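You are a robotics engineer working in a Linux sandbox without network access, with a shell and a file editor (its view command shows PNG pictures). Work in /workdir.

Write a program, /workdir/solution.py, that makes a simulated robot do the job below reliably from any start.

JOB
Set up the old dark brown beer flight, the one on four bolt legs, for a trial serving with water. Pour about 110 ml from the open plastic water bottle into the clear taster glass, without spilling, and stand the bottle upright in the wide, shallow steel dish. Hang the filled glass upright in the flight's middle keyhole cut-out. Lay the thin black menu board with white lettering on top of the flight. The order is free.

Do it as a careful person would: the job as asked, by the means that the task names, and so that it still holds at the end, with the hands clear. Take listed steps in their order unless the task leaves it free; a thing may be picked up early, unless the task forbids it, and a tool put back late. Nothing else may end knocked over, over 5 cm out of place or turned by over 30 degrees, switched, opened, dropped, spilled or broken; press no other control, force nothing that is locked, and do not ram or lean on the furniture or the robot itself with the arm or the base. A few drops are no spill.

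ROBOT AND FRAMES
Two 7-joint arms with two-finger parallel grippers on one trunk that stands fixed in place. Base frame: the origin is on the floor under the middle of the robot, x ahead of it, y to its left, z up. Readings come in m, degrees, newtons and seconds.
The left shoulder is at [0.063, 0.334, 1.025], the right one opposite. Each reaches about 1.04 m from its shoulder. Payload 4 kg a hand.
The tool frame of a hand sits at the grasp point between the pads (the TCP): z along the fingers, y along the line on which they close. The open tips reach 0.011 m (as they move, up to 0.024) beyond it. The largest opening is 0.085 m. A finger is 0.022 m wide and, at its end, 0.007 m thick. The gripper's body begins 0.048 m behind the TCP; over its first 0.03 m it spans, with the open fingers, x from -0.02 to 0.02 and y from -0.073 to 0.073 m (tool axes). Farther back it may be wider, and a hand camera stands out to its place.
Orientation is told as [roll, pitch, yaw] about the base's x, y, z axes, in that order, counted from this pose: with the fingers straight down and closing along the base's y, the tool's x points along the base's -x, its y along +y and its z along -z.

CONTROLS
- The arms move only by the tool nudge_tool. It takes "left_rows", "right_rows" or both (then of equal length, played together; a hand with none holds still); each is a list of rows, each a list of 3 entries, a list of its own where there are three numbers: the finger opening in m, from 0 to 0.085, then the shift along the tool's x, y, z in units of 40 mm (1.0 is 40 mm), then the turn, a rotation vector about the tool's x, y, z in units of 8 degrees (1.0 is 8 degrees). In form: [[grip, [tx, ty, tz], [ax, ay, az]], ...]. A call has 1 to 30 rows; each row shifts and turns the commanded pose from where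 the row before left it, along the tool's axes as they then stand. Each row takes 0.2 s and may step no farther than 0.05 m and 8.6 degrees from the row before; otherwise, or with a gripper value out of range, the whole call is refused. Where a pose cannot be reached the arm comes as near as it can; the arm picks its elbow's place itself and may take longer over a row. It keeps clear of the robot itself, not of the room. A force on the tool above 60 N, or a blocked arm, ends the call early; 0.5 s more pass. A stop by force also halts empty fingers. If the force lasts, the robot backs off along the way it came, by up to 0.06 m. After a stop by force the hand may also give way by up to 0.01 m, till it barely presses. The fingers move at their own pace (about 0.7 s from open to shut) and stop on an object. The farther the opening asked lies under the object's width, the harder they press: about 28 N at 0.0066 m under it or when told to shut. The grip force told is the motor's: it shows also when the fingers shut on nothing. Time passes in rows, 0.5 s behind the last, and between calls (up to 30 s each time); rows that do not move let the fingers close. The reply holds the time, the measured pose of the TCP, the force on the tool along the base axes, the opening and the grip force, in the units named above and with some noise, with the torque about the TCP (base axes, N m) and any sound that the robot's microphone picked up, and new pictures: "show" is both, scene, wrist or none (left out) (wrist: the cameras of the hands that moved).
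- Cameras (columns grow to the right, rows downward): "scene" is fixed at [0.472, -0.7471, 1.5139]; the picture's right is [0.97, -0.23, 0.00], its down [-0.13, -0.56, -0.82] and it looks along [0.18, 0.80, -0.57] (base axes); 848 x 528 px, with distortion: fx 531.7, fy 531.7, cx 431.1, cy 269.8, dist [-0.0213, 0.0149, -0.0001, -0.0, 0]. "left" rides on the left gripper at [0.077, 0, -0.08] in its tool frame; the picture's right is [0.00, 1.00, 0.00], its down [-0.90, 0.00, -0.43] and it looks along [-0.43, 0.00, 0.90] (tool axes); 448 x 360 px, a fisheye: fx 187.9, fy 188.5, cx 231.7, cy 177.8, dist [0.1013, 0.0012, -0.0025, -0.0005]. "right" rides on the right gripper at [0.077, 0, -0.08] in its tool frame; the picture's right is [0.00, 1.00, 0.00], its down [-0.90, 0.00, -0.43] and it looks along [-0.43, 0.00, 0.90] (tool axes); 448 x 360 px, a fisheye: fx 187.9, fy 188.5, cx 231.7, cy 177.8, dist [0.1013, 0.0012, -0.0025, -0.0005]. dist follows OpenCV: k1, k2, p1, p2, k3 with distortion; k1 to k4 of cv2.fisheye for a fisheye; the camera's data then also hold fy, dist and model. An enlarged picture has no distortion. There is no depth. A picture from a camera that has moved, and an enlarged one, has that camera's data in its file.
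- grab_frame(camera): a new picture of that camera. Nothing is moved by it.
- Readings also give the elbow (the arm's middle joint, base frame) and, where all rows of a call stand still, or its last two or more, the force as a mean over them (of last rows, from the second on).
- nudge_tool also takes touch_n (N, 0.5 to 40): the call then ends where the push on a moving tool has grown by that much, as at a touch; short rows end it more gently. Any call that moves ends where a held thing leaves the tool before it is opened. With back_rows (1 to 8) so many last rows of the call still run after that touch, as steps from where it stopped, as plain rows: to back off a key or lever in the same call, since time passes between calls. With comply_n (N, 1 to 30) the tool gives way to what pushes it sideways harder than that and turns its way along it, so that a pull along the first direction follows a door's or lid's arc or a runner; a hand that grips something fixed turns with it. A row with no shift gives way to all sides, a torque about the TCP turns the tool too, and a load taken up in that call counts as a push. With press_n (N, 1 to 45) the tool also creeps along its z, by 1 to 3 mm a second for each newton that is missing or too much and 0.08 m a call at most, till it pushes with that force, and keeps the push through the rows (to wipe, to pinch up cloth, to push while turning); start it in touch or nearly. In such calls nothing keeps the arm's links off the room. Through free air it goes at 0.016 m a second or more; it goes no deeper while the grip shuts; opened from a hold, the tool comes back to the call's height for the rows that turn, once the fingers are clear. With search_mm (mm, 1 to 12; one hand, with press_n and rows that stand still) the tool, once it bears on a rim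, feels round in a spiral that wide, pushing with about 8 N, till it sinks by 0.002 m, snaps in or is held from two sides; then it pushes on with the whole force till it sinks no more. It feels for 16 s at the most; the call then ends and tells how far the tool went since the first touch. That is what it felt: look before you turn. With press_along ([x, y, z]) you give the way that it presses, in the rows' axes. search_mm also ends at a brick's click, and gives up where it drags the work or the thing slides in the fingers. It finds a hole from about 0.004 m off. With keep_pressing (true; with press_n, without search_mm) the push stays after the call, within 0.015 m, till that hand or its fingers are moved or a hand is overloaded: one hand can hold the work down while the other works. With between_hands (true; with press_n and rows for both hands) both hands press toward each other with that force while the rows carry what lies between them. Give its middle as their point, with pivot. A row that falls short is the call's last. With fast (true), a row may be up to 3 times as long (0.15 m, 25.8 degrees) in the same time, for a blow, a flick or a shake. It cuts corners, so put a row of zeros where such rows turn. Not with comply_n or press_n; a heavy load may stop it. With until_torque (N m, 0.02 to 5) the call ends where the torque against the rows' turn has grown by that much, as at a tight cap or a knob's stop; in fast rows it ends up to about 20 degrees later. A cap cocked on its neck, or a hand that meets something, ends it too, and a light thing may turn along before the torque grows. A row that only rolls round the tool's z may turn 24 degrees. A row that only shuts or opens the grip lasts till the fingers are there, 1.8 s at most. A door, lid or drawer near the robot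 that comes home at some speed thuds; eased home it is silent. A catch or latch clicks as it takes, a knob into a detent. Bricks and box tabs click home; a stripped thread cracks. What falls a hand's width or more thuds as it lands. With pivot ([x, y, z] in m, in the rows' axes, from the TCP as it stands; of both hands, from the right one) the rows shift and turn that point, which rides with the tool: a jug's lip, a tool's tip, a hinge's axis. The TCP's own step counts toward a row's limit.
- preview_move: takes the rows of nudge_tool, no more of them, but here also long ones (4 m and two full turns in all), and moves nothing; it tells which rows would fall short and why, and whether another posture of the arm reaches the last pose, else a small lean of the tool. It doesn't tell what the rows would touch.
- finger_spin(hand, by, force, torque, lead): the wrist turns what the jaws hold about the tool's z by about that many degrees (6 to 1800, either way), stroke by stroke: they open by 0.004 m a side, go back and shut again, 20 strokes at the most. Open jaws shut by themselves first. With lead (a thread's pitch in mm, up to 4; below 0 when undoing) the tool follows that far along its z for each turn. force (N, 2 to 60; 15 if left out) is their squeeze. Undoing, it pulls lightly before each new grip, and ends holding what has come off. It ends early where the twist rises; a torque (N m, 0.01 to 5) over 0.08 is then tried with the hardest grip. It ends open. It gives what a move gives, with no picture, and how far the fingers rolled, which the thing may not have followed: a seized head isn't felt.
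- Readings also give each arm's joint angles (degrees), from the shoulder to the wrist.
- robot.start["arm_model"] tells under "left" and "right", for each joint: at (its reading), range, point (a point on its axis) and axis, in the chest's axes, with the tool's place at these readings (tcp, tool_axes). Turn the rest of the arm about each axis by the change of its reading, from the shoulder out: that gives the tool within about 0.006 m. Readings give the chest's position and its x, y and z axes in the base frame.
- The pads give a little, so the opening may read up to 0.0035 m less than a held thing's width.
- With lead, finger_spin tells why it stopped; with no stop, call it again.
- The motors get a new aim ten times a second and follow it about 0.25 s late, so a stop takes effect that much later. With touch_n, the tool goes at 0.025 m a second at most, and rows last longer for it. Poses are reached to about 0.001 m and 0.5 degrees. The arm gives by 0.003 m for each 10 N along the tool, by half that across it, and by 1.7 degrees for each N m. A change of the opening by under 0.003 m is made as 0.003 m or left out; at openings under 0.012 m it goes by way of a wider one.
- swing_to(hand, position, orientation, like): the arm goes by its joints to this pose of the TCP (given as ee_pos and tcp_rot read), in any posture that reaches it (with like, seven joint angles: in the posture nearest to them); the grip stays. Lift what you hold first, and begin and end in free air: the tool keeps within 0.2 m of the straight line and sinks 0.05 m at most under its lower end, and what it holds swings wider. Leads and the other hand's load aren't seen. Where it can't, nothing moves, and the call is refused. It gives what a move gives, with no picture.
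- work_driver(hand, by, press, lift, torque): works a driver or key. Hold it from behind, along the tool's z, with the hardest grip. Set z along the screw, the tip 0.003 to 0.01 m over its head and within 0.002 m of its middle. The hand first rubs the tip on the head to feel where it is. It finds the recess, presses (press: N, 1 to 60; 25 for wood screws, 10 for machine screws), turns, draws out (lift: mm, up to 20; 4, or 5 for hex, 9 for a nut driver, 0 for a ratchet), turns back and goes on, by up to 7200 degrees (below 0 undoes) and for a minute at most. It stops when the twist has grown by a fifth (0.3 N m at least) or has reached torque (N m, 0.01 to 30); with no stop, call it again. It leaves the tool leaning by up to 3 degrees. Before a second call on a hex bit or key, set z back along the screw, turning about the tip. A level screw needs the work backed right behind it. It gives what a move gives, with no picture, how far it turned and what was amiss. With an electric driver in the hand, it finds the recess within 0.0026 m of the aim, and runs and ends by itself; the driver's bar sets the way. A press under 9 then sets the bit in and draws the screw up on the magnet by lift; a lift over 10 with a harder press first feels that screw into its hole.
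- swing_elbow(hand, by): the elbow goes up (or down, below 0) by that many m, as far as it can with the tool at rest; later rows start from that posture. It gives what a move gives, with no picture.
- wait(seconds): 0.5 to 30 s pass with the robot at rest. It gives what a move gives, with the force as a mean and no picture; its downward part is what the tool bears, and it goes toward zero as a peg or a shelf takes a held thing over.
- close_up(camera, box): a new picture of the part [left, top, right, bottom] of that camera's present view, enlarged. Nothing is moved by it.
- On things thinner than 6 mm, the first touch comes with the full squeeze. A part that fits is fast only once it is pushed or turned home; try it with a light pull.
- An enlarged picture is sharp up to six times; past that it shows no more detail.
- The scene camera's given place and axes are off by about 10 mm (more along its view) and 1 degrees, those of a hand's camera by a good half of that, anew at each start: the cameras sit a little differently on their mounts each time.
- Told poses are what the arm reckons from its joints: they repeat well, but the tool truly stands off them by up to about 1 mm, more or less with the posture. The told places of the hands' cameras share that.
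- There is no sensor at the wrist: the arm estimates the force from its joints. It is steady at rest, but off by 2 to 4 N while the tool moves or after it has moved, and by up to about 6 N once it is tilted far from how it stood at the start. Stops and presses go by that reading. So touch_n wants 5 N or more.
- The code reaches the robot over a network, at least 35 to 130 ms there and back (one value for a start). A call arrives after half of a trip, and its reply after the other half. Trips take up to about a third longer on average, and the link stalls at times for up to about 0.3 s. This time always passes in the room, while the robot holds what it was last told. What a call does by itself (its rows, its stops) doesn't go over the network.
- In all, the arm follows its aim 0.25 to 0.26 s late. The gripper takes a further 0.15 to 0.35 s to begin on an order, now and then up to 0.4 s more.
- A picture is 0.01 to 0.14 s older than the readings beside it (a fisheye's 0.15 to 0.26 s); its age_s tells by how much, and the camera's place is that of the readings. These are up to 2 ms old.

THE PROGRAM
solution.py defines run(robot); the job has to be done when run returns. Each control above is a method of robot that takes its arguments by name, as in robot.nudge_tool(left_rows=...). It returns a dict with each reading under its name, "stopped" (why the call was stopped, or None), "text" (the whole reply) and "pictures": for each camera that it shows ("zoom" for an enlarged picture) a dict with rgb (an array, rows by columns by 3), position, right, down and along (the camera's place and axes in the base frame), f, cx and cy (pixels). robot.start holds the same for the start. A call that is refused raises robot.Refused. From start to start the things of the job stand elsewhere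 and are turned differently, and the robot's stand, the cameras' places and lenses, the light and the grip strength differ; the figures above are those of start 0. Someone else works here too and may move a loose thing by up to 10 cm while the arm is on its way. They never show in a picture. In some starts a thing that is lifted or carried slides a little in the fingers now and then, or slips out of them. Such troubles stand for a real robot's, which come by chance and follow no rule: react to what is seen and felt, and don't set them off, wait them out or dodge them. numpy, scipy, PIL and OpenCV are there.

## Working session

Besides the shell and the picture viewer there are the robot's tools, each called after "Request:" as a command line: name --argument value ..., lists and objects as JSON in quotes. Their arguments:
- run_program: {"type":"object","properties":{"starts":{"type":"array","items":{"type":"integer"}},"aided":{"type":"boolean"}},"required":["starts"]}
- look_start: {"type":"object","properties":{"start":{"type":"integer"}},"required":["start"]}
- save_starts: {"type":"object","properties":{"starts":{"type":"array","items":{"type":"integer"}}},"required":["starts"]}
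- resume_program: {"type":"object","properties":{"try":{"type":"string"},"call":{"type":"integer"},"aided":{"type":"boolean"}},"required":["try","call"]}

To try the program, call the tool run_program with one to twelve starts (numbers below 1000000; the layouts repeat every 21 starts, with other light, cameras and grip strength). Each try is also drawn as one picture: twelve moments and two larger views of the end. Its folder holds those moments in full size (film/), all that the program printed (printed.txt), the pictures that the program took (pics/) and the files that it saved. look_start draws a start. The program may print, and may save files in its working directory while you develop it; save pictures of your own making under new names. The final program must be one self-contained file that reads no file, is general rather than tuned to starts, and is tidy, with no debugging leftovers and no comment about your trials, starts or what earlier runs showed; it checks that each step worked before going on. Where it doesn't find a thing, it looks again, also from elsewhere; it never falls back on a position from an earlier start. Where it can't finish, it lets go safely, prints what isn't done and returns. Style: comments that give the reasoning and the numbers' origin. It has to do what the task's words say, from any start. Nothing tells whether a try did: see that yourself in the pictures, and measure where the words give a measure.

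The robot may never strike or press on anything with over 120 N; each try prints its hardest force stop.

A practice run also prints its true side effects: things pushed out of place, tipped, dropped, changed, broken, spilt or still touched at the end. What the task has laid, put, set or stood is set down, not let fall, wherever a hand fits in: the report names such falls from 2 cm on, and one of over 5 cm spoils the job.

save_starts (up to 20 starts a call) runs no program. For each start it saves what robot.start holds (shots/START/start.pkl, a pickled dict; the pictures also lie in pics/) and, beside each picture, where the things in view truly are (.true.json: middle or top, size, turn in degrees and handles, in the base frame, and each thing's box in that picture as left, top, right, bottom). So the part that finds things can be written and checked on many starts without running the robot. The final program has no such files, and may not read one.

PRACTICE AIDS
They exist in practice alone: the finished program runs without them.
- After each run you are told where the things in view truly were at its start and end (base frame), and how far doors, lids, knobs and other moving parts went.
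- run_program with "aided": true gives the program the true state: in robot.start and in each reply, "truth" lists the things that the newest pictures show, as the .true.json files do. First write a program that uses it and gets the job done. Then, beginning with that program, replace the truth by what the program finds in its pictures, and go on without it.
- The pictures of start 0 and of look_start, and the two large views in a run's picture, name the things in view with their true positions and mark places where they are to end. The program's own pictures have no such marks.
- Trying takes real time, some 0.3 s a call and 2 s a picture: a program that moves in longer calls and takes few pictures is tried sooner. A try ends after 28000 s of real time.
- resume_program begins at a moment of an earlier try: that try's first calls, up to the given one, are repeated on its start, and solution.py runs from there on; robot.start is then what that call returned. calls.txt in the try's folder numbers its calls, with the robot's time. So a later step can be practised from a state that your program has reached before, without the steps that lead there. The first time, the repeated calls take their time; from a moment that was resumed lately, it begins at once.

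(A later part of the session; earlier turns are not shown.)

```bash
cd /workdir; ls; ls src dev runs | head -100; wc -l src/*.py; cat solution.py | head -30
```

```text
dev
mont.py
pics
runs
shots
show_truth.py
solution.py
src
start0
dev:
__pycache__
cal0.py
ds.py
kin.py
lib0.py
m.py
main.py
ov.py
plan_test.py
t1.py
t10.py
t11.py
t12.py
t2.py
t3.py
t4.py
t5.py
t6.py
t7.py
t8.py
t9.py
wrap.py

runs:
003_start0
004_start0
005_start0
006_start0
007_start0
008_start1
008_start10
008_start12
008_start15
008_start16
008_start18
008_start25
008_start6
008_start8
008_start9
009_start0
010_start0
011_start0
012_start0
013_start0
014_start0

src:
p0_note.py
p1_geometry.py
p2_vision.py
p3_motion.py
p4_job.py
    4 src/p0_note.py
   96 src/p1_geometry.py
  328 src/p2_vision.py
  299 src/p3_motion.py
  572 src/p4_job.py
 1299 total
import sys,pickle
sys.path.insert(0,'/workdir/dev')
import wrap
from main import *
import numpy as np
class R:
    def __init__(s,robot,D):
        st=pickle.load(open(D+'/start.pkl','rb')); s.orig=dict(st); s.now={k:v for k,v in robot.start.items() if k not in('pictures','arm_model')}; s.start=st; s.r=robot; s.Refused=robot.Refused
    def __getattr__(s,k): return getattr(s.r,k)
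def run(robot):
    r=R(robot,'/workdir/runs/009_start0')
    def hook(job):
        job.readings.update(r.now)
        for a in(job.left,job.right): a.aim=a.pose
        a=job.left
        a.swing(aimed((0.52,0.06,1.17),-10,35),[43,4,0,104,53,34,-69])
        g=frame((0.644,0.044,0.86))@aimed((0,0,0.084),-10,35)
        a.go(backed(g,0.1),g); a.set_opening(0.048); print(a.width)
        a.go(raised(g,0.1)); up=frame((-0.1,0,0))@raised(g,0.1); a.go(up)
        c=frame(place(up))
        az=np.arange(0,360,15.); ts=(30,60,80,95,110)
        W=[c@turn(Z,az)@turn(X,t)@turn(Z,-az)@inverse(c)@up for t in ts]
        bl=[block(frame((0.7,0,.86)),(.4,1),-.5,0),block(frame((.783,.1,.86)),(.08,.15),0,.11),block(frame((.783,.1,.86)),(.18,.08),.25,.36,middle=(.04,.35))]
        job.right.go(raised(backed(job.right.aim,.02),.17)); job.right.go(frame((0,-.2,0))@job.right.aim); bl=np.r_[bl,job.right.blocks()]
        cost=a.rate_route([(w,a.body(),bl) for w in W],0*az)[0]; b=cost.argmin(); print(az[b],cost[b])
        print(a.joints, a.rate_route([(w,a.body(),bl) for w in W],0*az)[1][0][b].round(),a.rate_route([(w,a.body(),bl) for w in W],0*az)[1][1][b].round())
        for w in W:
            try: a.go(w[b],pace=(0.02,3))
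            except Trouble as e: print(e); print(job.readings['text'][:900]); break
            print(a.joints)
```

```bash
cd /workdir; cat src/p0_note.py src/p1_geometry.py src/p2_vision.py
```

```text
def note(text, **data):
    pass


import itertools
import time

import cv2
import numpy as np
from scipy.ndimage import gaussian_filter
from scipy.optimize import least_squares
from scipy.spatial.transform import Rotation


class Trouble(Exception):
    """A step did not work; the text says what was seen or felt."""


# --------------------------------------------------------------------------
# Poses: 4 x 4 matrices in the base frame, in stacks where that saves time.
# --------------------------------------------------------------------------

X, Y, Z = np.eye(3)
FINGERS_DOWN = np.diag([-1.0, 1.0, -1.0])  # the tool's axes at roll = pitch = yaw = 0


def frame(position=(0, 0, 0), axes=np.eye(3)):
    position, axes = np.asarray(position, float), np.asarray(axes, float)
    pose = np.zeros(np.broadcast_shapes(position.shape[:-1], axes.shape[:-2]) + (4, 4))
    pose[..., :3, :3], pose[..., :3, 3], pose[..., 3, 3] = axes, position, 1
    return pose


def turn(axis, degrees):
    """Rotation about a unit axis through the origin."""
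    vectors = np.radians(np.asarray(degrees, float))[..., None] * axis
    axes = Rotation.from_rotvec(vectors.reshape(-1, 3)).as_matrix()
    return frame(axes=axes.reshape(vectors.shape[:-1] + (3, 3)))


def rotation_vector(axes):
    return Rotation.from_matrix(axes.reshape(-1, 3, 3)).as_rotvec().reshape(axes.shape[:-1])


inverse = np.linalg.inv


def place(pose):
    return pose[..., :3, 3]


def apply(pose, points):
    """Points (..., n, 3) of a pose's own frame, in the frame around it."""
    return points @ np.swapaxes(pose[..., :3, :3], -1, -2) + pose[..., None, :3, 3]


def raised(pose, height):
    return frame(np.multiply.outer(height, Z)) @ pose


def backed(tool, distance):
    """The tool drawn back along its fingers."""
    return tool @ frame(np.multiply.outer(distance, -Z))


def aimed(position, azimuth, pitch):
    """Tool with its fingers toward an azimuth, pitch degrees under level, camera on top."""
    return frame(position) @ turn(Z, azimuth) @ turn(Y, 90 + np.asarray(pitch)) @ turn(Z, 180)


def azimuth_of(vector):
    return np.degrees(np.arctan2(vector[..., 1], vector[..., 0]))


def lean_of(pose):
    """Degrees between a pose's z and the vertical."""
    return np.degrees(np.arccos(np.clip(pose[..., 2, 2], -1, 1)))


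def gap(a, b):
    """Distance (m) and angle (degrees) between two poses."""
    step = inverse(a) @ b
    angle = np.linalg.norm(rotation_vector(step[..., :3, :3]), axis=-1)
    return np.linalg.norm(place(step), axis=-1), np.degrees(angle)


def blend(a, b, shares):
    """Poses on the straight way from a to b; the shares make the first axis."""
    a, b = np.broadcast_arrays(a, b)
    shares = np.reshape(shares, (-1,) + (1,) * (a.ndim - 1))
    vectors = shares * rotation_vector((inverse(a) @ b)[..., :3, :3])
    turns = Rotation.from_rotvec(vectors.reshape(-1, 3)).as_matrix().reshape(vectors.shape + (3,))
    return frame(place(a) + shares * (place(b) - place(a)), a[..., :3, :3] @ turns)


def combinations(*ranges):
    """Every combination of the ranges, as one array for each range."""
    return np.array(list(itertools.product(*ranges)), float).T


# --------------------------------------------------------------------------
# Pictures
# --------------------------------------------------------------------------

class View:
    """An enlarged picture of a hand camera: it is sharp and has no distortion."""

    def __init__(self, picture, mount):
        self.rgb = np.asarray(picture["rgb"], np.uint8)
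        self.f, self.centre = picture["f"], np.array([picture["cx"], picture["cy"]])
        u, _, v = np.linalg.svd(np.c_[picture["right"], picture["down"], picture["along"]])
        self.told = frame(picture["position"], u @ v)
        self.mount = mount  # shift and rotation vector; one array for all views of a camera
        # In the logarithm a contrast counts alike in light and shade; 12 keeps the grain of black out.
        self.log = np.log(self.rgb.astype(np.float32) + 12)
        self.fields = {}

    @property
    def pose(self):
        return self.told @ frame(self.mount[:3], Rotation.from_rotvec(self.mount[3:]).as_matrix())

    def project(self, points):
        pose = self.pose.astype(np.float32)
        local = (points.astype(np.float32).reshape(-1, 3) - pose[:3, 3]) @ pose[:3, :3]
        pixels = local[:, :2] * (self.f / np.maximum(local[:, 2:], 1e-4)) + self.centre.astype(np.float32)
        return pixels.reshape(points.shape[:-1] + (2,))

    def inside(self, pixels):
        height, width = self.rgb.shape[:2]
        u, v = pixels[..., 0], pixels[..., 1]
        return (u > 1) & (u < width - 2) & (v > 1) & (v < height - 2)

    @staticmethod
    def sample(image, pixels):
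        """The image's values at a (rows, columns, 2) array of pixels."""
        return cv2.remap(image, np.clip(pixels, -9, 9999), None, cv2.INTER_LINEAR)

    def edges(self, blur):
        """Edge strength against its surroundings, as a vector at twice the edge's angle.

        With the angle doubled, a dark-to-light and a light-to-dark edge agree, which
        glass and steel need, and clutter of all directions cancels.
        """
        if 0 not in self.fields:
            smooth = cv2.GaussianBlur(self.log, (0, 0), 0.8)
            dx, dy = cv2.Scharr(smooth, -1, 1, 0), cv2.Scharr(smooth, -1, 0, 1)
            xx, yy, xy = (dx * dx).sum(2), (dy * dy).sum(2), (dx * dy).sum(2)
            size = np.sqrt(xx + yy) + 1e-6
            scale = size * (cv2.GaussianBlur(size, (0, 0), 3) + 1.5 * np.median(size))
            self.fields[0] = np.dstack([(yy - xx) / scale, -2 * xy / scale]).astype(np.float32)
        blur = int(min(round(blur), 8))
        if blur not in self.fields:
            self.fields[blur] = cv2.GaussianBlur(self.fields[0], (0, 0), blur)
        return self.fields[blur]


def calibrate(views, mounts):
    """Corrects both cameras' mounts in place and returns the bench's height.

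    The cameras sit about 5 mm and 0.5 degrees off their told places. The rays to a
    spot that two views share have to meet, and that fixes the mounts.
    """
    sift = cv2.SIFT_create(contrastThreshold=0.015, enable_precise_upscale=True)
    rays, marks = [], []
    for view in views:
        grey = cv2.createCLAHE(2.0, (4, 4)).apply(cv2.cvtColor(view.rgb, cv2.COLOR_RGB2GRAY))
        spots, described = sift.detectAndCompute(grey, None)
        ray = np.c_[(np.array([s.pt for s in spots]) - view.centre) / view.f, np.ones(len(spots))]
        rays.append(ray / np.linalg.norm(ray, axis=1, keepdims=True))
        marks.append(np.sqrt(described / described.sum(1, keepdims=True)))
    pairs = [(i, j, rays[i][best.queryIdx], rays[j][best.trainIdx])
             for i, j in itertools.combinations(range(len(views)), 2)
             for best, second in cv2.BFMatcher().knnMatch(marks[i], marks[j], 2)
             if best.distance < 0.8 * second.distance]
    first, second, ray_a, ray_b = map(np.array, zip(*pairs))

    def meet(values):
        """For each pair: the angle by which the rays miss, their meeting point, range and parallax."""
        mounts[:] = values.reshape(mounts.shape)
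        poses = np.array([view.pose for view in views])
        a = np.einsum("nij,nj->ni", poses[first, :3, :3], ray_a)
        b = np.einsum("nij,nj->ni", poses[second, :3, :3], ray_b)
        base = place(poses[second]) - place(poses[first])
        normal, side_a, side_b = np.cross(a, b), np.cross(base, a), np.cross(base, b)
        miss = (normal * base).sum(1) / np.sqrt((side_a ** 2 + side_b ** 2).sum(1) + 1e-12)
        sine = np.linalg.norm(normal, axis=1) + 1e-9
        range_a, range_b = (side_b * normal).sum(1) / sine ** 2, (side_a * normal).sum(1) / sine ** 2
        return miss, place(poses[first]) + a * range_a[:, None], np.minimum(range_a, range_b), sine

    values = np.zeros(mounts.size)
    spread = np.tile([0.005] * 3 + [0.009] * 3, len(mounts))
    for limit in (0.04, 0.01, 0.004):  # radians: from the mounts' error down to one pixel
        miss, points, distance, sine = meet(values)
        good = (abs(miss) < limit) & (distance > 0.15) & (distance < 1.5) & (sine > 0.1)
        good &= points[:, 2] > 0.7
        values = least_squares(lambda v: np.r_[meet(v)[0][good] * 4 / limit, v / spread],
                               values, loss="cauchy", x_scale=spread).x
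    _, points, _, sine = meet(values)
    # The bench is the lowest level on which many of the spots lie.
    heights = np.sort(points[good & (sine > 0.25), 2])
    crowded = heights[:-20][heights[20:] - heights[:-20] < 0.004]
    if len(crowded) == 0:
        raise Trouble("the pictures share too few spots to show the bench")
    return np.median(heights[abs(heights - crowded[0] - 0.003) < 0.008])


# --------------------------------------------------------------------------
# The things. Sizes are in m, as measured in enlarged pictures; a thing's own
# frame has its origin in the middle of its foot and z upward.
# --------------------------------------------------------------------------

def circle(radius, height, degrees):
    radius, height, angle = np.broadcast_arrays(radius, height, np.radians(degrees))
    return np.stack([radius * np.cos(angle), radius * np.sin(angle), height], -1)


def strokes(points):
    """A line through the points as short strokes (..., n, 2, 3)."""
    return np.stack([points[..., :-1, :], points[..., 1:, :]], -2)


def polygon(corners, spacing):
    corners = np.array(corners, float)
    sides = [np.linspace(a, b, 1 + int(np.ceil(np.linalg.norm(b - a) / spacing)))
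             for a, b in zip(corners, np.roll(corners, -1, 0))]
    return np.concatenate([strokes(side) for side in sides])


def hoop(radius, height, count=24):
    """A level circle. Its strokes are kept short so that their middles lie on it."""
    return circle(radius, height, np.linspace(0, 360, count, endpoint=False)[:, None] + [-1, 1])


class Round:
    """A thing of revolution. profile: (height, outer radius) from the foot up."""

    turns = (0,)
    patch = None
    hoops = ()  # (radius, height) of circles that show all round
    bands = ()  # the same, of circles that show on the near side only
    sides = 6   # strokes for each side of the silhouette

    def radius(self, height):
        return np.interp(height, *np.transpose(self.profile))

    @property
    def height(self):
        return self.profile[-1][0]

    @property
    def half(self):
        return np.full(2, max(radius for _, radius in self.profile))

    def outline(self, eyes):
        """Strokes (len(eyes), n, 2, 3) along the edges seen from each eye."""
        facing = azimuth_of(eyes)[:, None, None]
        parts = [np.broadcast_to(hoop(r, z, 20), (len(eyes), 20, 2, 3)) for r, z in self.hoops]
        near = np.linspace(-65, 65, 7)[:, None] + [-1, 1]
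        parts += [circle(r, z, facing + near) for r, z in self.bands]
        # The silhouette runs where the wall's normal is square to the line of sight.
        z = self.height * np.linspace(0.1, 0.85, self.sides)[:, None] + [-0.002, 0.002]
        r = self.radius(z)
        slope = np.diff(r) / np.diff(z)
        cosine = (r + slope * (eyes[:, 2, None, None] - z)) / np.hypot(*eyes[:, :2].T)[:, None, None]
        angle = np.degrees(np.arccos(np.clip(cosine, -0.9, 0.9)))
        parts += [circle(r, z, facing + angle), circle(r, z, facing - angle)]
        return np.concatenate(parts, 1)


class Glass(Round):
    name = "glass"
    profile = [(0, 0.021), (0.105, 0.0333)]
    bore = [(0.0095, 0.0196), (0.105, 0.0307)]  # (height, inner radius)
    hoops = [(0.0333, 0.104), (0.0305, 0.104)]
    bands = [(0.021, 0.001), (0.0195, 0.0095)]
    sides = 10
    size = 0.06


class Bottle(Round):
    name = "bottle"
    profile = [(0, 0.028), (0.012, 0.0315), (0.07, 0.0323), (0.134, 0.032), (0.15, 0.027), (0.17, 0.0193),
               (0.187, 0.013), (0.196, 0.016), (0.202, 0.016), (0.213, 0.0125)]
    hoops = [(0.012, 0.2125)]
    bands = [(0.0157, 0.2015), (0.0157, 0.197), (0.032, 0.1095), (0.032, 0.064)]  # neck ring, label
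    sides = 12
    size = 0.1
    patch = circle(0.015, 0.199, np.arange(0, 360, 45))  # the yellow ring on its neck
    tint, tinted_share = ((34, 65), (0.35, 1), (0.25, 1)), 0.1


class Dish(Round):
    name = "dish"
    profile = [(0, 0.066), (0.042, 0.075)]
    hoops = [(0.0745, 0.042), (0.0735, 0.042)]
    bands = []
    sides = 0
    size = 0.08


class Board:
    name = "menu board"
    turns = range(-90, 90, 5)
    half = np.array([0.025, 0.1])  # its length lies along its y
    height = 0.002
    size = 0.1
    rim = polygon([(-0.025, -0.1, 0), (0.025, -0.1, 0), (0.025, 0.1, 0), (-0.025, 0.1, 0)], 0.0125) + 0.001 * Z
    patch = circle(0.017, 0.002, np.arange(0, 360, 45))
    tint, tinted_share = ((0, 360), (0, 0.3), (0, 0.5)), 0.3

    def outline(self, eyes):
        return np.broadcast_to(self.rim, (len(eyes),) + self.rim.shape)


class Flight:
    name = "flight"
    turns = range(-45, 46, 3)
    half = np.array([0.08, 0.15])  # its length lies along its y, the keyholes open toward -x
    under, height = 0.089, 0.109   # the plank's faces over the bench
    size = 0.15
    keyhole_x, keyhole_pitch, keyhole_radius, neck = -0.031, 0.087, 0.027, 0.0225
    bolts = [(-0.056, 0.135), (-0.058, -0.133), (0.060, 0.133), (0.058, -0.125)]
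    patch = circle(0.018, 0.109, np.arange(0, 360, 45)) + 0.028 * X
    # Its reddish brown has a hue of 20 degrees; the oak flight and the bench have 30 and are lighter.
    tint, tinted_share = ((5, 26), (0.2, 0.7), (0.15, 0.7)), 0.4

    def __init__(self):
        (x, y), corners = self.half, []
        mouth = 180 - np.degrees(np.arcsin(self.neck / self.keyhole_radius))
        for middle in self.keyhole_pitch * np.array([1, 0, -1]):
            arc = circle(self.keyhole_radius, 0, np.linspace(mouth, -mouth, 11)) + [self.keyhole_x, middle, 0]
            corners += [(-x, middle + self.neck, 0), *arc, (-x, middle - self.neck, 0)]
        self.rim = polygon(corners + [(-x, -y, 0), (x, -y, 0), (x, y, 0), (-x, y, 0)], 0.02)
        self.heads = np.concatenate([hoop(0.011, self.height + 0.001, 6) + [*bolt, 0] for bolt in self.bolts])

    def outline(self, eyes):
        # Of a side that faces the eye the lower edge stands out against the bench, else the upper.
        outward = np.cross(self.rim[:, 1] - self.rim[:, 0], Z)
        faces = ((eyes[:, None] - self.rim[:, 0]) * outward).sum(2) > 0
        rim = self.rim + np.where(faces, self.under + 0.002, self.height - 0.002)[..., None, None] * Z
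        return np.concatenate([rim, np.broadcast_to(self.heads, (len(eyes),) + self.heads.shape)], 1)


GLASS, BOTTLE, DISH, BOARD, FLIGHT = Glass(), Bottle(), Dish(), Board(), Flight()


def match(thing, poses, views, slack=0.0):
    """How well the thing's outline lies on edges, for each pose; slack (m) forgives an offset."""
    total, weight = np.zeros(len(poses)), np.zeros(len(poses))
    for view in views:
        eye = place(view.pose)
        eyes = np.einsum("nji,nj->ni", poses[:, :3, :3], eye - place(poses))
        outline = thing.outline(eyes)
        ends = view.project(apply(poses, outline.reshape(len(poses), -1, 3))).reshape(outline.shape[:-1] + (2,))
        middle, way = (ends[:, :, 0] + ends[:, :, 1]) / 2, ends[:, :, 1] - ends[:, :, 0]
        distance = np.median(np.linalg.norm(eyes - [0, 0, thing.height], axis=1))
        field = view.sample(view.edges(slack * view.f / distance), middle)
        du, dv = way[..., 0], way[..., 1]
        along = (field[..., 0] * (du * du - dv * dv) + field[..., 1] * 2 * du * dv) / (du * du + dv * dv + 1e-9)
        seen = view.inside(middle)
        total += (along * seen).mean(1)
        weight += seen.mean(1)
    # A place that hardly shows must not win by a few chance edges.
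    return total / np.maximum(weight, max(0.7, 0.35 * len(views)))


def refine(thing, pose, views, freedom, steps=(0.004, 0.002, 0.001, 0.0004), pivot=None):
    """Climbs to the best match. freedom lists shifts (0-2) and turns (3-5) in the pivot's axes."""
    pivot = pose if pivot is None else pivot
    own = inverse(pivot) @ pose
    moves = np.zeros((3 ** len(freedom), 6))
    moves[:, freedom] = combinations(*[(0, -1, 1)] * len(freedom)).T
    for step in steps:
        trials = frame(moves[:, :3] * step, Rotation.from_rotvec(moves[:, 3:] * step / thing.size).as_matrix())
        for _ in range(8):
            scores = match(thing, pivot @ trials @ own, views, slack=0.6 * step)
            pivot = pivot @ trials[scores.argmax()]
            if scores.argmax() == 0:
                break
    pose = pivot @ own
    return pose, match(thing, pose[None], views)[0]


def tinted(thing, poses, views):
    """The share of the thing's patch that has its hue, saturation and brightness, for each pose."""
    total, weight = np.zeros(len(poses)), np.zeros(len(poses))
    low, high = np.array(thing.tint, float).T
    for view in views:
        hsv = cv2.cvtColor(cv2.blur(view.rgb.astype(np.float32) / 255, (2, 2)), cv2.COLOR_RGB2HSV)
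        mask = ((hsv >= low) & (hsv <= high)).all(2).astype(np.float32)
        pixels = view.project(apply(poses, thing.patch))
        seen = view.inside(pixels)
        total += (view.sample(mask, pixels) * seen).mean(1)
        weight += seen.mean(1)
    return total / np.maximum(weight, 1)


def search(thing, views, corner, opposite, level, plausible):
    """Poses and scores, the best first, of the thing standing at a level within a rectangle."""
    step = 0.005 if len(thing.turns) == 1 else 0.007
    x, y = np.meshgrid(*[np.arange(a, b, step) for a, b in zip(corner, opposite)])
    poses = frame(np.c_[x.ravel(), y.ravel(), np.full(x.size, level)])
    if thing.patch is not None:
        poses = poses[tinted(thing, poses, views) > thing.tinted_share]
    poses = (poses[:, None] @ turn(Z, thing.turns)).reshape(-1, 4, 4)
    if len(poses) == 0:
        return []
    batches = np.array_split(poses, 1 + len(poses) // 1000)
    scores = np.concatenate([match(thing, batch, views, slack=0.6 * step) for batch in batches])
    found = []
    while len(found) < 6 and scores.max() > 0:
        pose = poses[scores.argmax()]
        scores[np.linalg.norm(place(poses) - place(pose), axis=1) < 0.015] = 0
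        if plausible(pose):
            found.append(refine(thing, pose, views, [0, 1] if len(thing.turns) == 1 else [0, 1, 5]))
    return sorted(found, key=lambda entry: -entry[1])


def fit_in_hand(thing, tool, grip, views):
    """The grip that the views show. A held thing can slide along the pads and swivel between them."""
    slide, swivel = combinations(np.arange(-0.03, 0.0151, 0.0015), np.arange(-21, 22, 1.5))
    poses = tool @ turn(Y, swivel) @ inverse(grip) @ frame(np.outer(slide, Z))
    start = poses[match(thing, poses, views, slack=0.001).argmax()]
    fits = [refine(thing, pose, views, [0, 2, 4], steps=(0.002, 0.001, 0.0004), pivot=tool)
            for pose in (tool @ inverse(grip), start)]
    # A pose far from the last one has to match clearly better to be believed.
    pose, score = fits[1] if fits[1][1] > 1.1 * fits[0][1] else fits[0]
    return inverse(pose) @ tool, score
```

```bash
cd /workdir; cat src/p3_motion.py
```

```text
# --------------------------------------------------------------------------
# Room to move. What moves is a set of spheres (x, y, z, radius); what stands
# is a set of upright blocks (x, y, yaw, half x, half y, corner radius, foot, top).
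# --------------------------------------------------------------------------

def block(pose, half, foot, top, radius=0.0, middle=(0, 0)):
    x, y, z = apply(pose, np.array([[*middle, 0.0]]))[0]
    return [x, y, np.arctan2(pose[1, 0], pose[0, 0]), *half, radius, z + foot, z + top]


def blocks_around(spheres):
    x, y, z, r = np.reshape(spheres, (-1, 4)).T
    return np.c_[x, y, 0 * x, 0 * x, 0 * x, r, z - r, z + r]


def carried(pose, spheres):
    points = apply(pose, spheres[:, :3])
    return np.concatenate([points, np.broadcast_to(spheres[:, 3:], points.shape[:-1] + (1,))], -1)


def clearance(spheres, blocks):
    """For sets of spheres (n, m, 4): the least distance (n, len(blocks)) to each block."""
    x, y, z, radius = np.moveaxis(spheres.astype(np.float32), -1, 0)[..., None]
    bx, by, yaw, half_x, half_y, corner, foot, top = np.asarray(blocks, np.float32).T
    dx, dy, cos, sin = x - bx, y - by, np.cos(yaw), np.sin(yaw)
    u, v = np.maximum(abs(dx * cos + dy * sin) - half_x, 0), np.maximum(abs(dy * cos - dx * sin) - half_y, 0)
    level, plumb = np.maximum(np.sqrt(u * u + v * v) - corner, 0), np.maximum(np.maximum(foot - z, z - top), 0)
    return (np.sqrt(level * level + plumb * plumb) - radius).min(-2)


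def crowding(room):
    """The cost of passing close: none from 25 mm on, and no way at all under 2 mm."""
    nearest = np.sort(room, -1)[..., :3]
    cost = ((np.maximum(0.025 - nearest, 0) / 0.008) ** 2).sum(-1)
    return np.where(nearest[..., 0] < 0.002, np.inf, cost)


OPEN = 0.085


def fingertip(opening):
    """How far the tips reach past the TCP: 0.011 m when open, 0.024 shut, on a link 0.057 long."""
    return np.sqrt(0.057 ** 2 - (opening / 2 - 0.005) ** 2) - 0.032


def hand_spheres(opening):
    y, tip = opening / 2, fingertip(opening)
    finger = np.array([(-0.006, y + 0.004, tip - 0.005, 0.005), (0.006, y + 0.004, tip - 0.005, 0.005),
                       (0, y + 0.006, -0.006, 0.012), (0, y + 0.011, -0.032, 0.016),
                       (0, y / 2 + 0.031, -0.063, 0.021), (0.06, 0.02, -0.155, 0.03)])
    body = [(0, 0, -0.068, 0.022), (0, 0, -0.105, 0.043), (-0.038, 0, -0.11, 0.026), (-0.038, 0, -0.135, 0.026),
            (0.083, 0, -0.093, 0.027), (0, 0, -0.15, 0.047), (0, 0, -0.2, 0.047), (0, 0, -0.25, 0.05)]
    return np.r_[finger, finger * [1, -1, 1, 1], body]


def skin(thing):
    """Points on a thing's surface, as spheres without a radius."""
    if thing is BOARD:
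        points = thing.rim[::2, 0]
    else:
        heights = np.linspace(0, thing.height, 2 + int(thing.height / 0.03))[:, None]
        points = circle(thing.radius(heights), heights, np.arange(0, 360, 45)).reshape(-1, 3)
    return np.c_[points, np.zeros(len(points))]


# --------------------------------------------------------------------------
# An arm with its hand and camera
# --------------------------------------------------------------------------

class Arm:
    WIDE = (90, 10, 374, 250)  # the part of the fisheye picture above the fingers, about 100 degrees

    def __init__(self, robot, side, readings, mount):
        self.robot, self.side, self.readings, self.mount = robot, side, readings, mount
        self.sign = 1 if side == "left" else -1
        model = readings["arm_model"][side]
        chest = frame(readings["chest position"], np.transpose(readings["chest axes"]))
        self.zero = np.array(model["at"], float)
        self.limits = np.array(model["range"], float).T
        self.limits[0, 3] = 12  # an elbow straighter than this gains under 4 mm, less than the model's error
        self.points = apply(chest, np.array(model["point"], float))
        self.axes = np.array(model["axis"], float) @ chest[:3, :3].T
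        self.axes /= np.linalg.norm(self.axes, axis=1, keepdims=True)
        self.tool = chest @ frame(model["tcp"], np.transpose(model["tool_axes"]))
        self.aim = self.pose  # rows count from the commanded pose, not the measured one
        self.lens = readings["pictures"][side]
        self.camera = inverse(self.pose) @ View(self.lens, mount).told
        self.opening = OPEN
        self.thing = self.grip = None  # what it holds, and the tool's pose in that thing's frame
        self.settled = True

    # ---- readings

    @property
    def pose(self):
        axes = Rotation.from_euler("xyz", self.readings[self.side + "_tcp_rot"], degrees=True).as_matrix()
        return frame(self.readings[self.side + "_ee_pos"], axes @ FINGERS_DOWN)

    @property
    def joints(self):
        return np.array(self.readings[self.side + "_joint angles"], float)

    @property
    def width(self):
        return self.readings[self.side + "_grip_width"]

    @property
    def holding(self):
        """The fingers are told to shut well under the thing's width, so they tell when it is gone."""
        return self.thing is not None and self.width > self.opening + 0.004

    def call(self, control, **arguments):
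        try:
            reply = getattr(self.robot, control)(**arguments)
        except self.robot.Refused as refusal:
            raise Trouble(f"{control} was refused: {refusal}")
        self.readings.update(reply)
        return reply

    # ---- the arm's model, for many postures at once

    def forward(self, joints):
        """Tool poses, and the joints' points and axes."""
        pose, points, axes = np.eye(4), [], []
        for angle, point, axis in zip(np.radians(joints - self.zero).T, self.points, self.axes):
            cross = np.cross(np.eye(3), axis)
            spin = np.eye(3) + np.sin(angle)[:, None, None] * cross + (1 - np.cos(angle))[:, None, None] * (cross @ cross)
            pose = pose @ frame(point - spin @ point, spin)
            points.append(pose[:, :3, :3] @ point + place(pose))
            axes.append(pose[:, :3, :3] @ axis)
        return pose @ self.tool, np.stack(points, 1), np.stack(axes, 1)

    def solve(self, joints, goals, rounds=3, elbow_up=False):
        """The least joint motion to the goals, which is how the arm follows rows; and the miss (m)."""
        for left in range(rounds, -1, -1):
            pose, points, axes = self.forward(joints)
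            twist = rotation_vector(goals[:, :3, :3] @ np.swapaxes(pose[:, :3, :3], 1, 2))
            miss = np.c_[place(goals) - place(pose), 0.3 * twist]  # 0.3 m: the hand's length
            if left == 0:
                return joints, np.linalg.norm(miss, axis=1)
            rates = np.concatenate([np.cross(axes, place(pose)[:, None] - points), 0.3 * axes], 2)
            wish = np.zeros_like(joints)
            if elbow_up and left > 4:
                wish[:, 2] = -0.5 * np.radians(joints[:, 2])
                miss -= np.einsum("nji,nj->ni", rates, wish)
            effort = np.linalg.solve(np.swapaxes(rates, 1, 2) @ rates + 1e-4 * np.eye(6), miss[..., None])
            step = np.degrees(wish + (rates @ effort)[..., 0])
            step *= 20 / np.maximum(abs(step).max(1, keepdims=True), 20)
            joints = np.clip(joints + step, *self.limits)

    def link_spheres(self, joints):
        points = self.forward(joints)[1]
        shoulder, elbow, wrist = points[:, 1:2], points[:, 3:4], points[:, 5:6]
        shares = np.linspace(0, 1, 5)[:, None]
        centres = np.concatenate([shoulder + shares[2:4] * (elbow - shoulder), elbow + shares * (wrist - elbow)], 1)
        return np.concatenate([centres, np.full(centres.shape[:2] + (1,), 0.058)], 2)

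    def body(self):
        """The hand and what it holds, as spheres in the tool's frame."""
        if self.thing is None:
            return hand_spheres(max(self.width, self.opening))
        return np.r_[hand_spheres(self.width), carried(inverse(self.grip), skin(self.thing))]

    def blocks(self, poses=None, joints=None):
        """The room this arm takes up, now or at the given poses."""
        poses, joints = (self.pose[None], self.joints[None]) if poses is None else (poses, joints)
        spheres = hand_spheres(self.width)
        if self.thing in (BOTTLE, GLASS):
            heights = np.arange(0.02, self.thing.height, 0.04)
            core = np.c_[0 * heights, 0 * heights, heights, self.thing.radius(heights)]
            spheres = np.r_[spheres, carried(inverse(self.grip), core)]
        return blocks_around(np.concatenate([carried(poses, spheres), self.link_spheres(joints)], 1))

    # ---- choosing between routes

    def strain(self, joints):
        """The cost of postures near a joint's limit, or with the wrist straight, where it may whip round."""
        spare = np.minimum(joints - self.limits[0], self.limits[1] - joints).min(1)
        return (np.maximum(14 - spare, 0) / 4) ** 2 + (np.maximum(16 - abs(joints[:, 5]), 0) / 5) ** 2

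    def rate_swing(self, goals, blocks):
        """For each goal the best posture with the elbow up, and the cost of swinging there."""
        best, least = np.tile(self.joints, (len(goals), 1)), np.full(len(goals), np.inf)
        for roll, bend in ((0, 50), (0, -40), (-70, 50), (70, 50)):
            seed = np.tile([0.0, 10, 0, 90, roll, bend, -40 - roll], (len(goals), 1))
            joints, miss = self.solve(seed, goals, rounds=24, elbow_up=True)
            cost = np.where(miss < 0.002, self.strain(joints), np.inf)
            cost += ((joints - self.joints) ** 2).sum(1) / 200 ** 2 + (joints[:, 4] / 130) ** 2
            best[cost < least], least = joints[cost < least], np.minimum(cost, least)
        room = np.inf
        for share in np.linspace(0.1, 1, 10):
            joints = self.joints + share * (best - self.joints)
            spheres = np.concatenate([carried(self.forward(joints)[0], self.body()), self.link_spheres(joints)], 1)
            room = np.minimum(room, clearance(spheres, blocks))
        return best, least + crowding(room)

    def rate_route(self, legs, cost, poses=None, joints=None):
        """Adds to each candidate's cost that of its legs: (goals, moving spheres, blocks).

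        Also gives, for each leg, the tool's poses and the joint angles along it.
        """
        cost = np.array(cost, float)
        poses = np.broadcast_to(self.aim if poses is None else poses, (len(cost), 4, 4))
        joints = np.array(np.broadcast_to(self.joints if joints is None else joints, (len(cost), 7)))
        strain, tight, tracks = np.zeros(len(cost)), np.zeros(len(cost)), []
        for goals, spheres, blocks in legs:
            goals, live = np.broadcast_to(goals, poses.shape), np.isfinite(cost + strain + tight)
            if not live.any():
                break
            distance, angle = gap(poses[live], goals[live])
            steps = 1 + int(max(distance.max() / 0.025, angle.max() / 9))
            ways, postures, room = blend(poses, goals, np.arange(1, steps + 1) / steps), [], np.inf
            for way in ways[:, live]:
                joints[live], miss = self.solve(joints[live], way)
                strain[live] = np.maximum(strain[live], np.where(miss < 0.003, self.strain(joints[live]), np.inf))
                moving = np.concatenate([carried(way, spheres), self.link_spheres(joints[live])], 1)
                room = np.minimum(room, clearance(moving, blocks))
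                postures.append(joints.copy())
            tight[live] = np.maximum(tight[live], crowding(room))
            tracks.append((ways, np.array(postures)))
            poses = goals
        return cost + strain + tight, tracks

    # ---- moving

    def rows(self, poses):
        rows = []
        for pose in poses:
            step = inverse(self.aim) @ pose
            spin = np.degrees(rotation_vector(step[:3, :3]))
            rows.append([self.opening, (place(step) / 0.04).tolist(), (spin / 8).tolist()])
            self.aim = pose
        return rows

    def follow(self, poses, **options):
        """Runs through the poses, 0.2 s to each. Gives the reason if the robot stopped early."""
        self.settled = False
        for start in range(0, len(poses), 30):
            rows = self.rows(poses[start:start + 30])
            stopped = self.call("nudge_tool", **{self.side + "_rows": rows}, **options)["stopped"]
            distance, angle = gap(self.pose, self.aim)
            if stopped or distance > 0.008 or angle > 4:
                self.aim = self.pose
                return stopped or f"it fell short by {distance:.3f} m and {angle:.0f} degrees"
        return None

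    def trace(self, poses):
        stopped = self.follow(poses)
        if stopped:
            raise Trouble(f"the {self.side} arm stopped: {stopped}")

    def go(self, *goals, pace=None):
        """Goes straight from goal to goal, easing in and out; pace is m and degrees a row at most."""
        stride, spin = pace or ((0.04, 8) if self.thing is None else (0.02, 5))
        poses = [self.aim]
        for goal in goals:
            distance, angle = gap(poses[-1], goal)
            count = 1 + int(1.5 * max(distance / stride, angle / spin))
            shares = np.arange(1, count + 1) / count
            poses += list(blend(poses[-1], goal, shares ** 2 * (3 - 2 * shares)))
        self.trace(poses[1:])

    def swing(self, goal, joints):
        angles = Rotation.from_matrix(goal[:3, :3] @ FINGERS_DOWN).as_euler("xyz", degrees=True)
        reply = self.call("swing_to", hand=self.side, position=place(goal).tolist(),
                          orientation=angles.tolist(), like=[float(angle) for angle in joints])
        self.aim, self.settled = goal, False
        if reply["stopped"]:
            self.aim = self.pose
            raise Trouble(f"the {self.side} arm stopped in a swing: {reply['stopped']}")

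    def set_opening(self, opening):
        """The second and third row cover the gripper's late start, up to 0.75 s."""
        self.opening = opening
        self.call("nudge_tool", **{self.side + "_rows": self.rows([self.aim] * 3)})

    # ---- looking

    def look(self, box=WIDE):
        if not self.settled:  # a picture is up to 0.26 s older than the camera's told place
            self.call("wait", seconds=0.5)
            self.settled = True
        reply = self.call("close_up", camera=self.side, box=[int(edge) for edge in box])
        return View(reply["pictures"]["zoom"], self.mount)

    def box_around(self, thing, pose, margin):
        """The part of the fisheye picture that holds the thing, with a margin (m) all round."""
        sides = [(-half - margin, half + margin) for half in thing.half]
        points = apply(pose, combinations(*sides, (-margin / 2, thing.height + margin / 2)).T)
        x, y, z = apply(inverse(self.pose @ self.camera), points).T
        radius = np.hypot(x, y) + 1e-9
        angle = np.minimum(np.arctan2(radius, z), 1.0)  # farther out an enlargement is too stretched
        scale = self.lens["f"] * angle * (1 + self.lens["dist"][0] * angle ** 2) / radius
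        pixels = np.c_[self.lens["cx"] + scale * x, self.lens["cy"] + scale * y]
        size = np.array(np.shape(self.lens["rgb"])[1::-1])
        low = np.clip(pixels.min(0) - 4, 0, size - 60)
        return (*low, *np.clip(pixels.max(0) + 4, low + 60, size))
```

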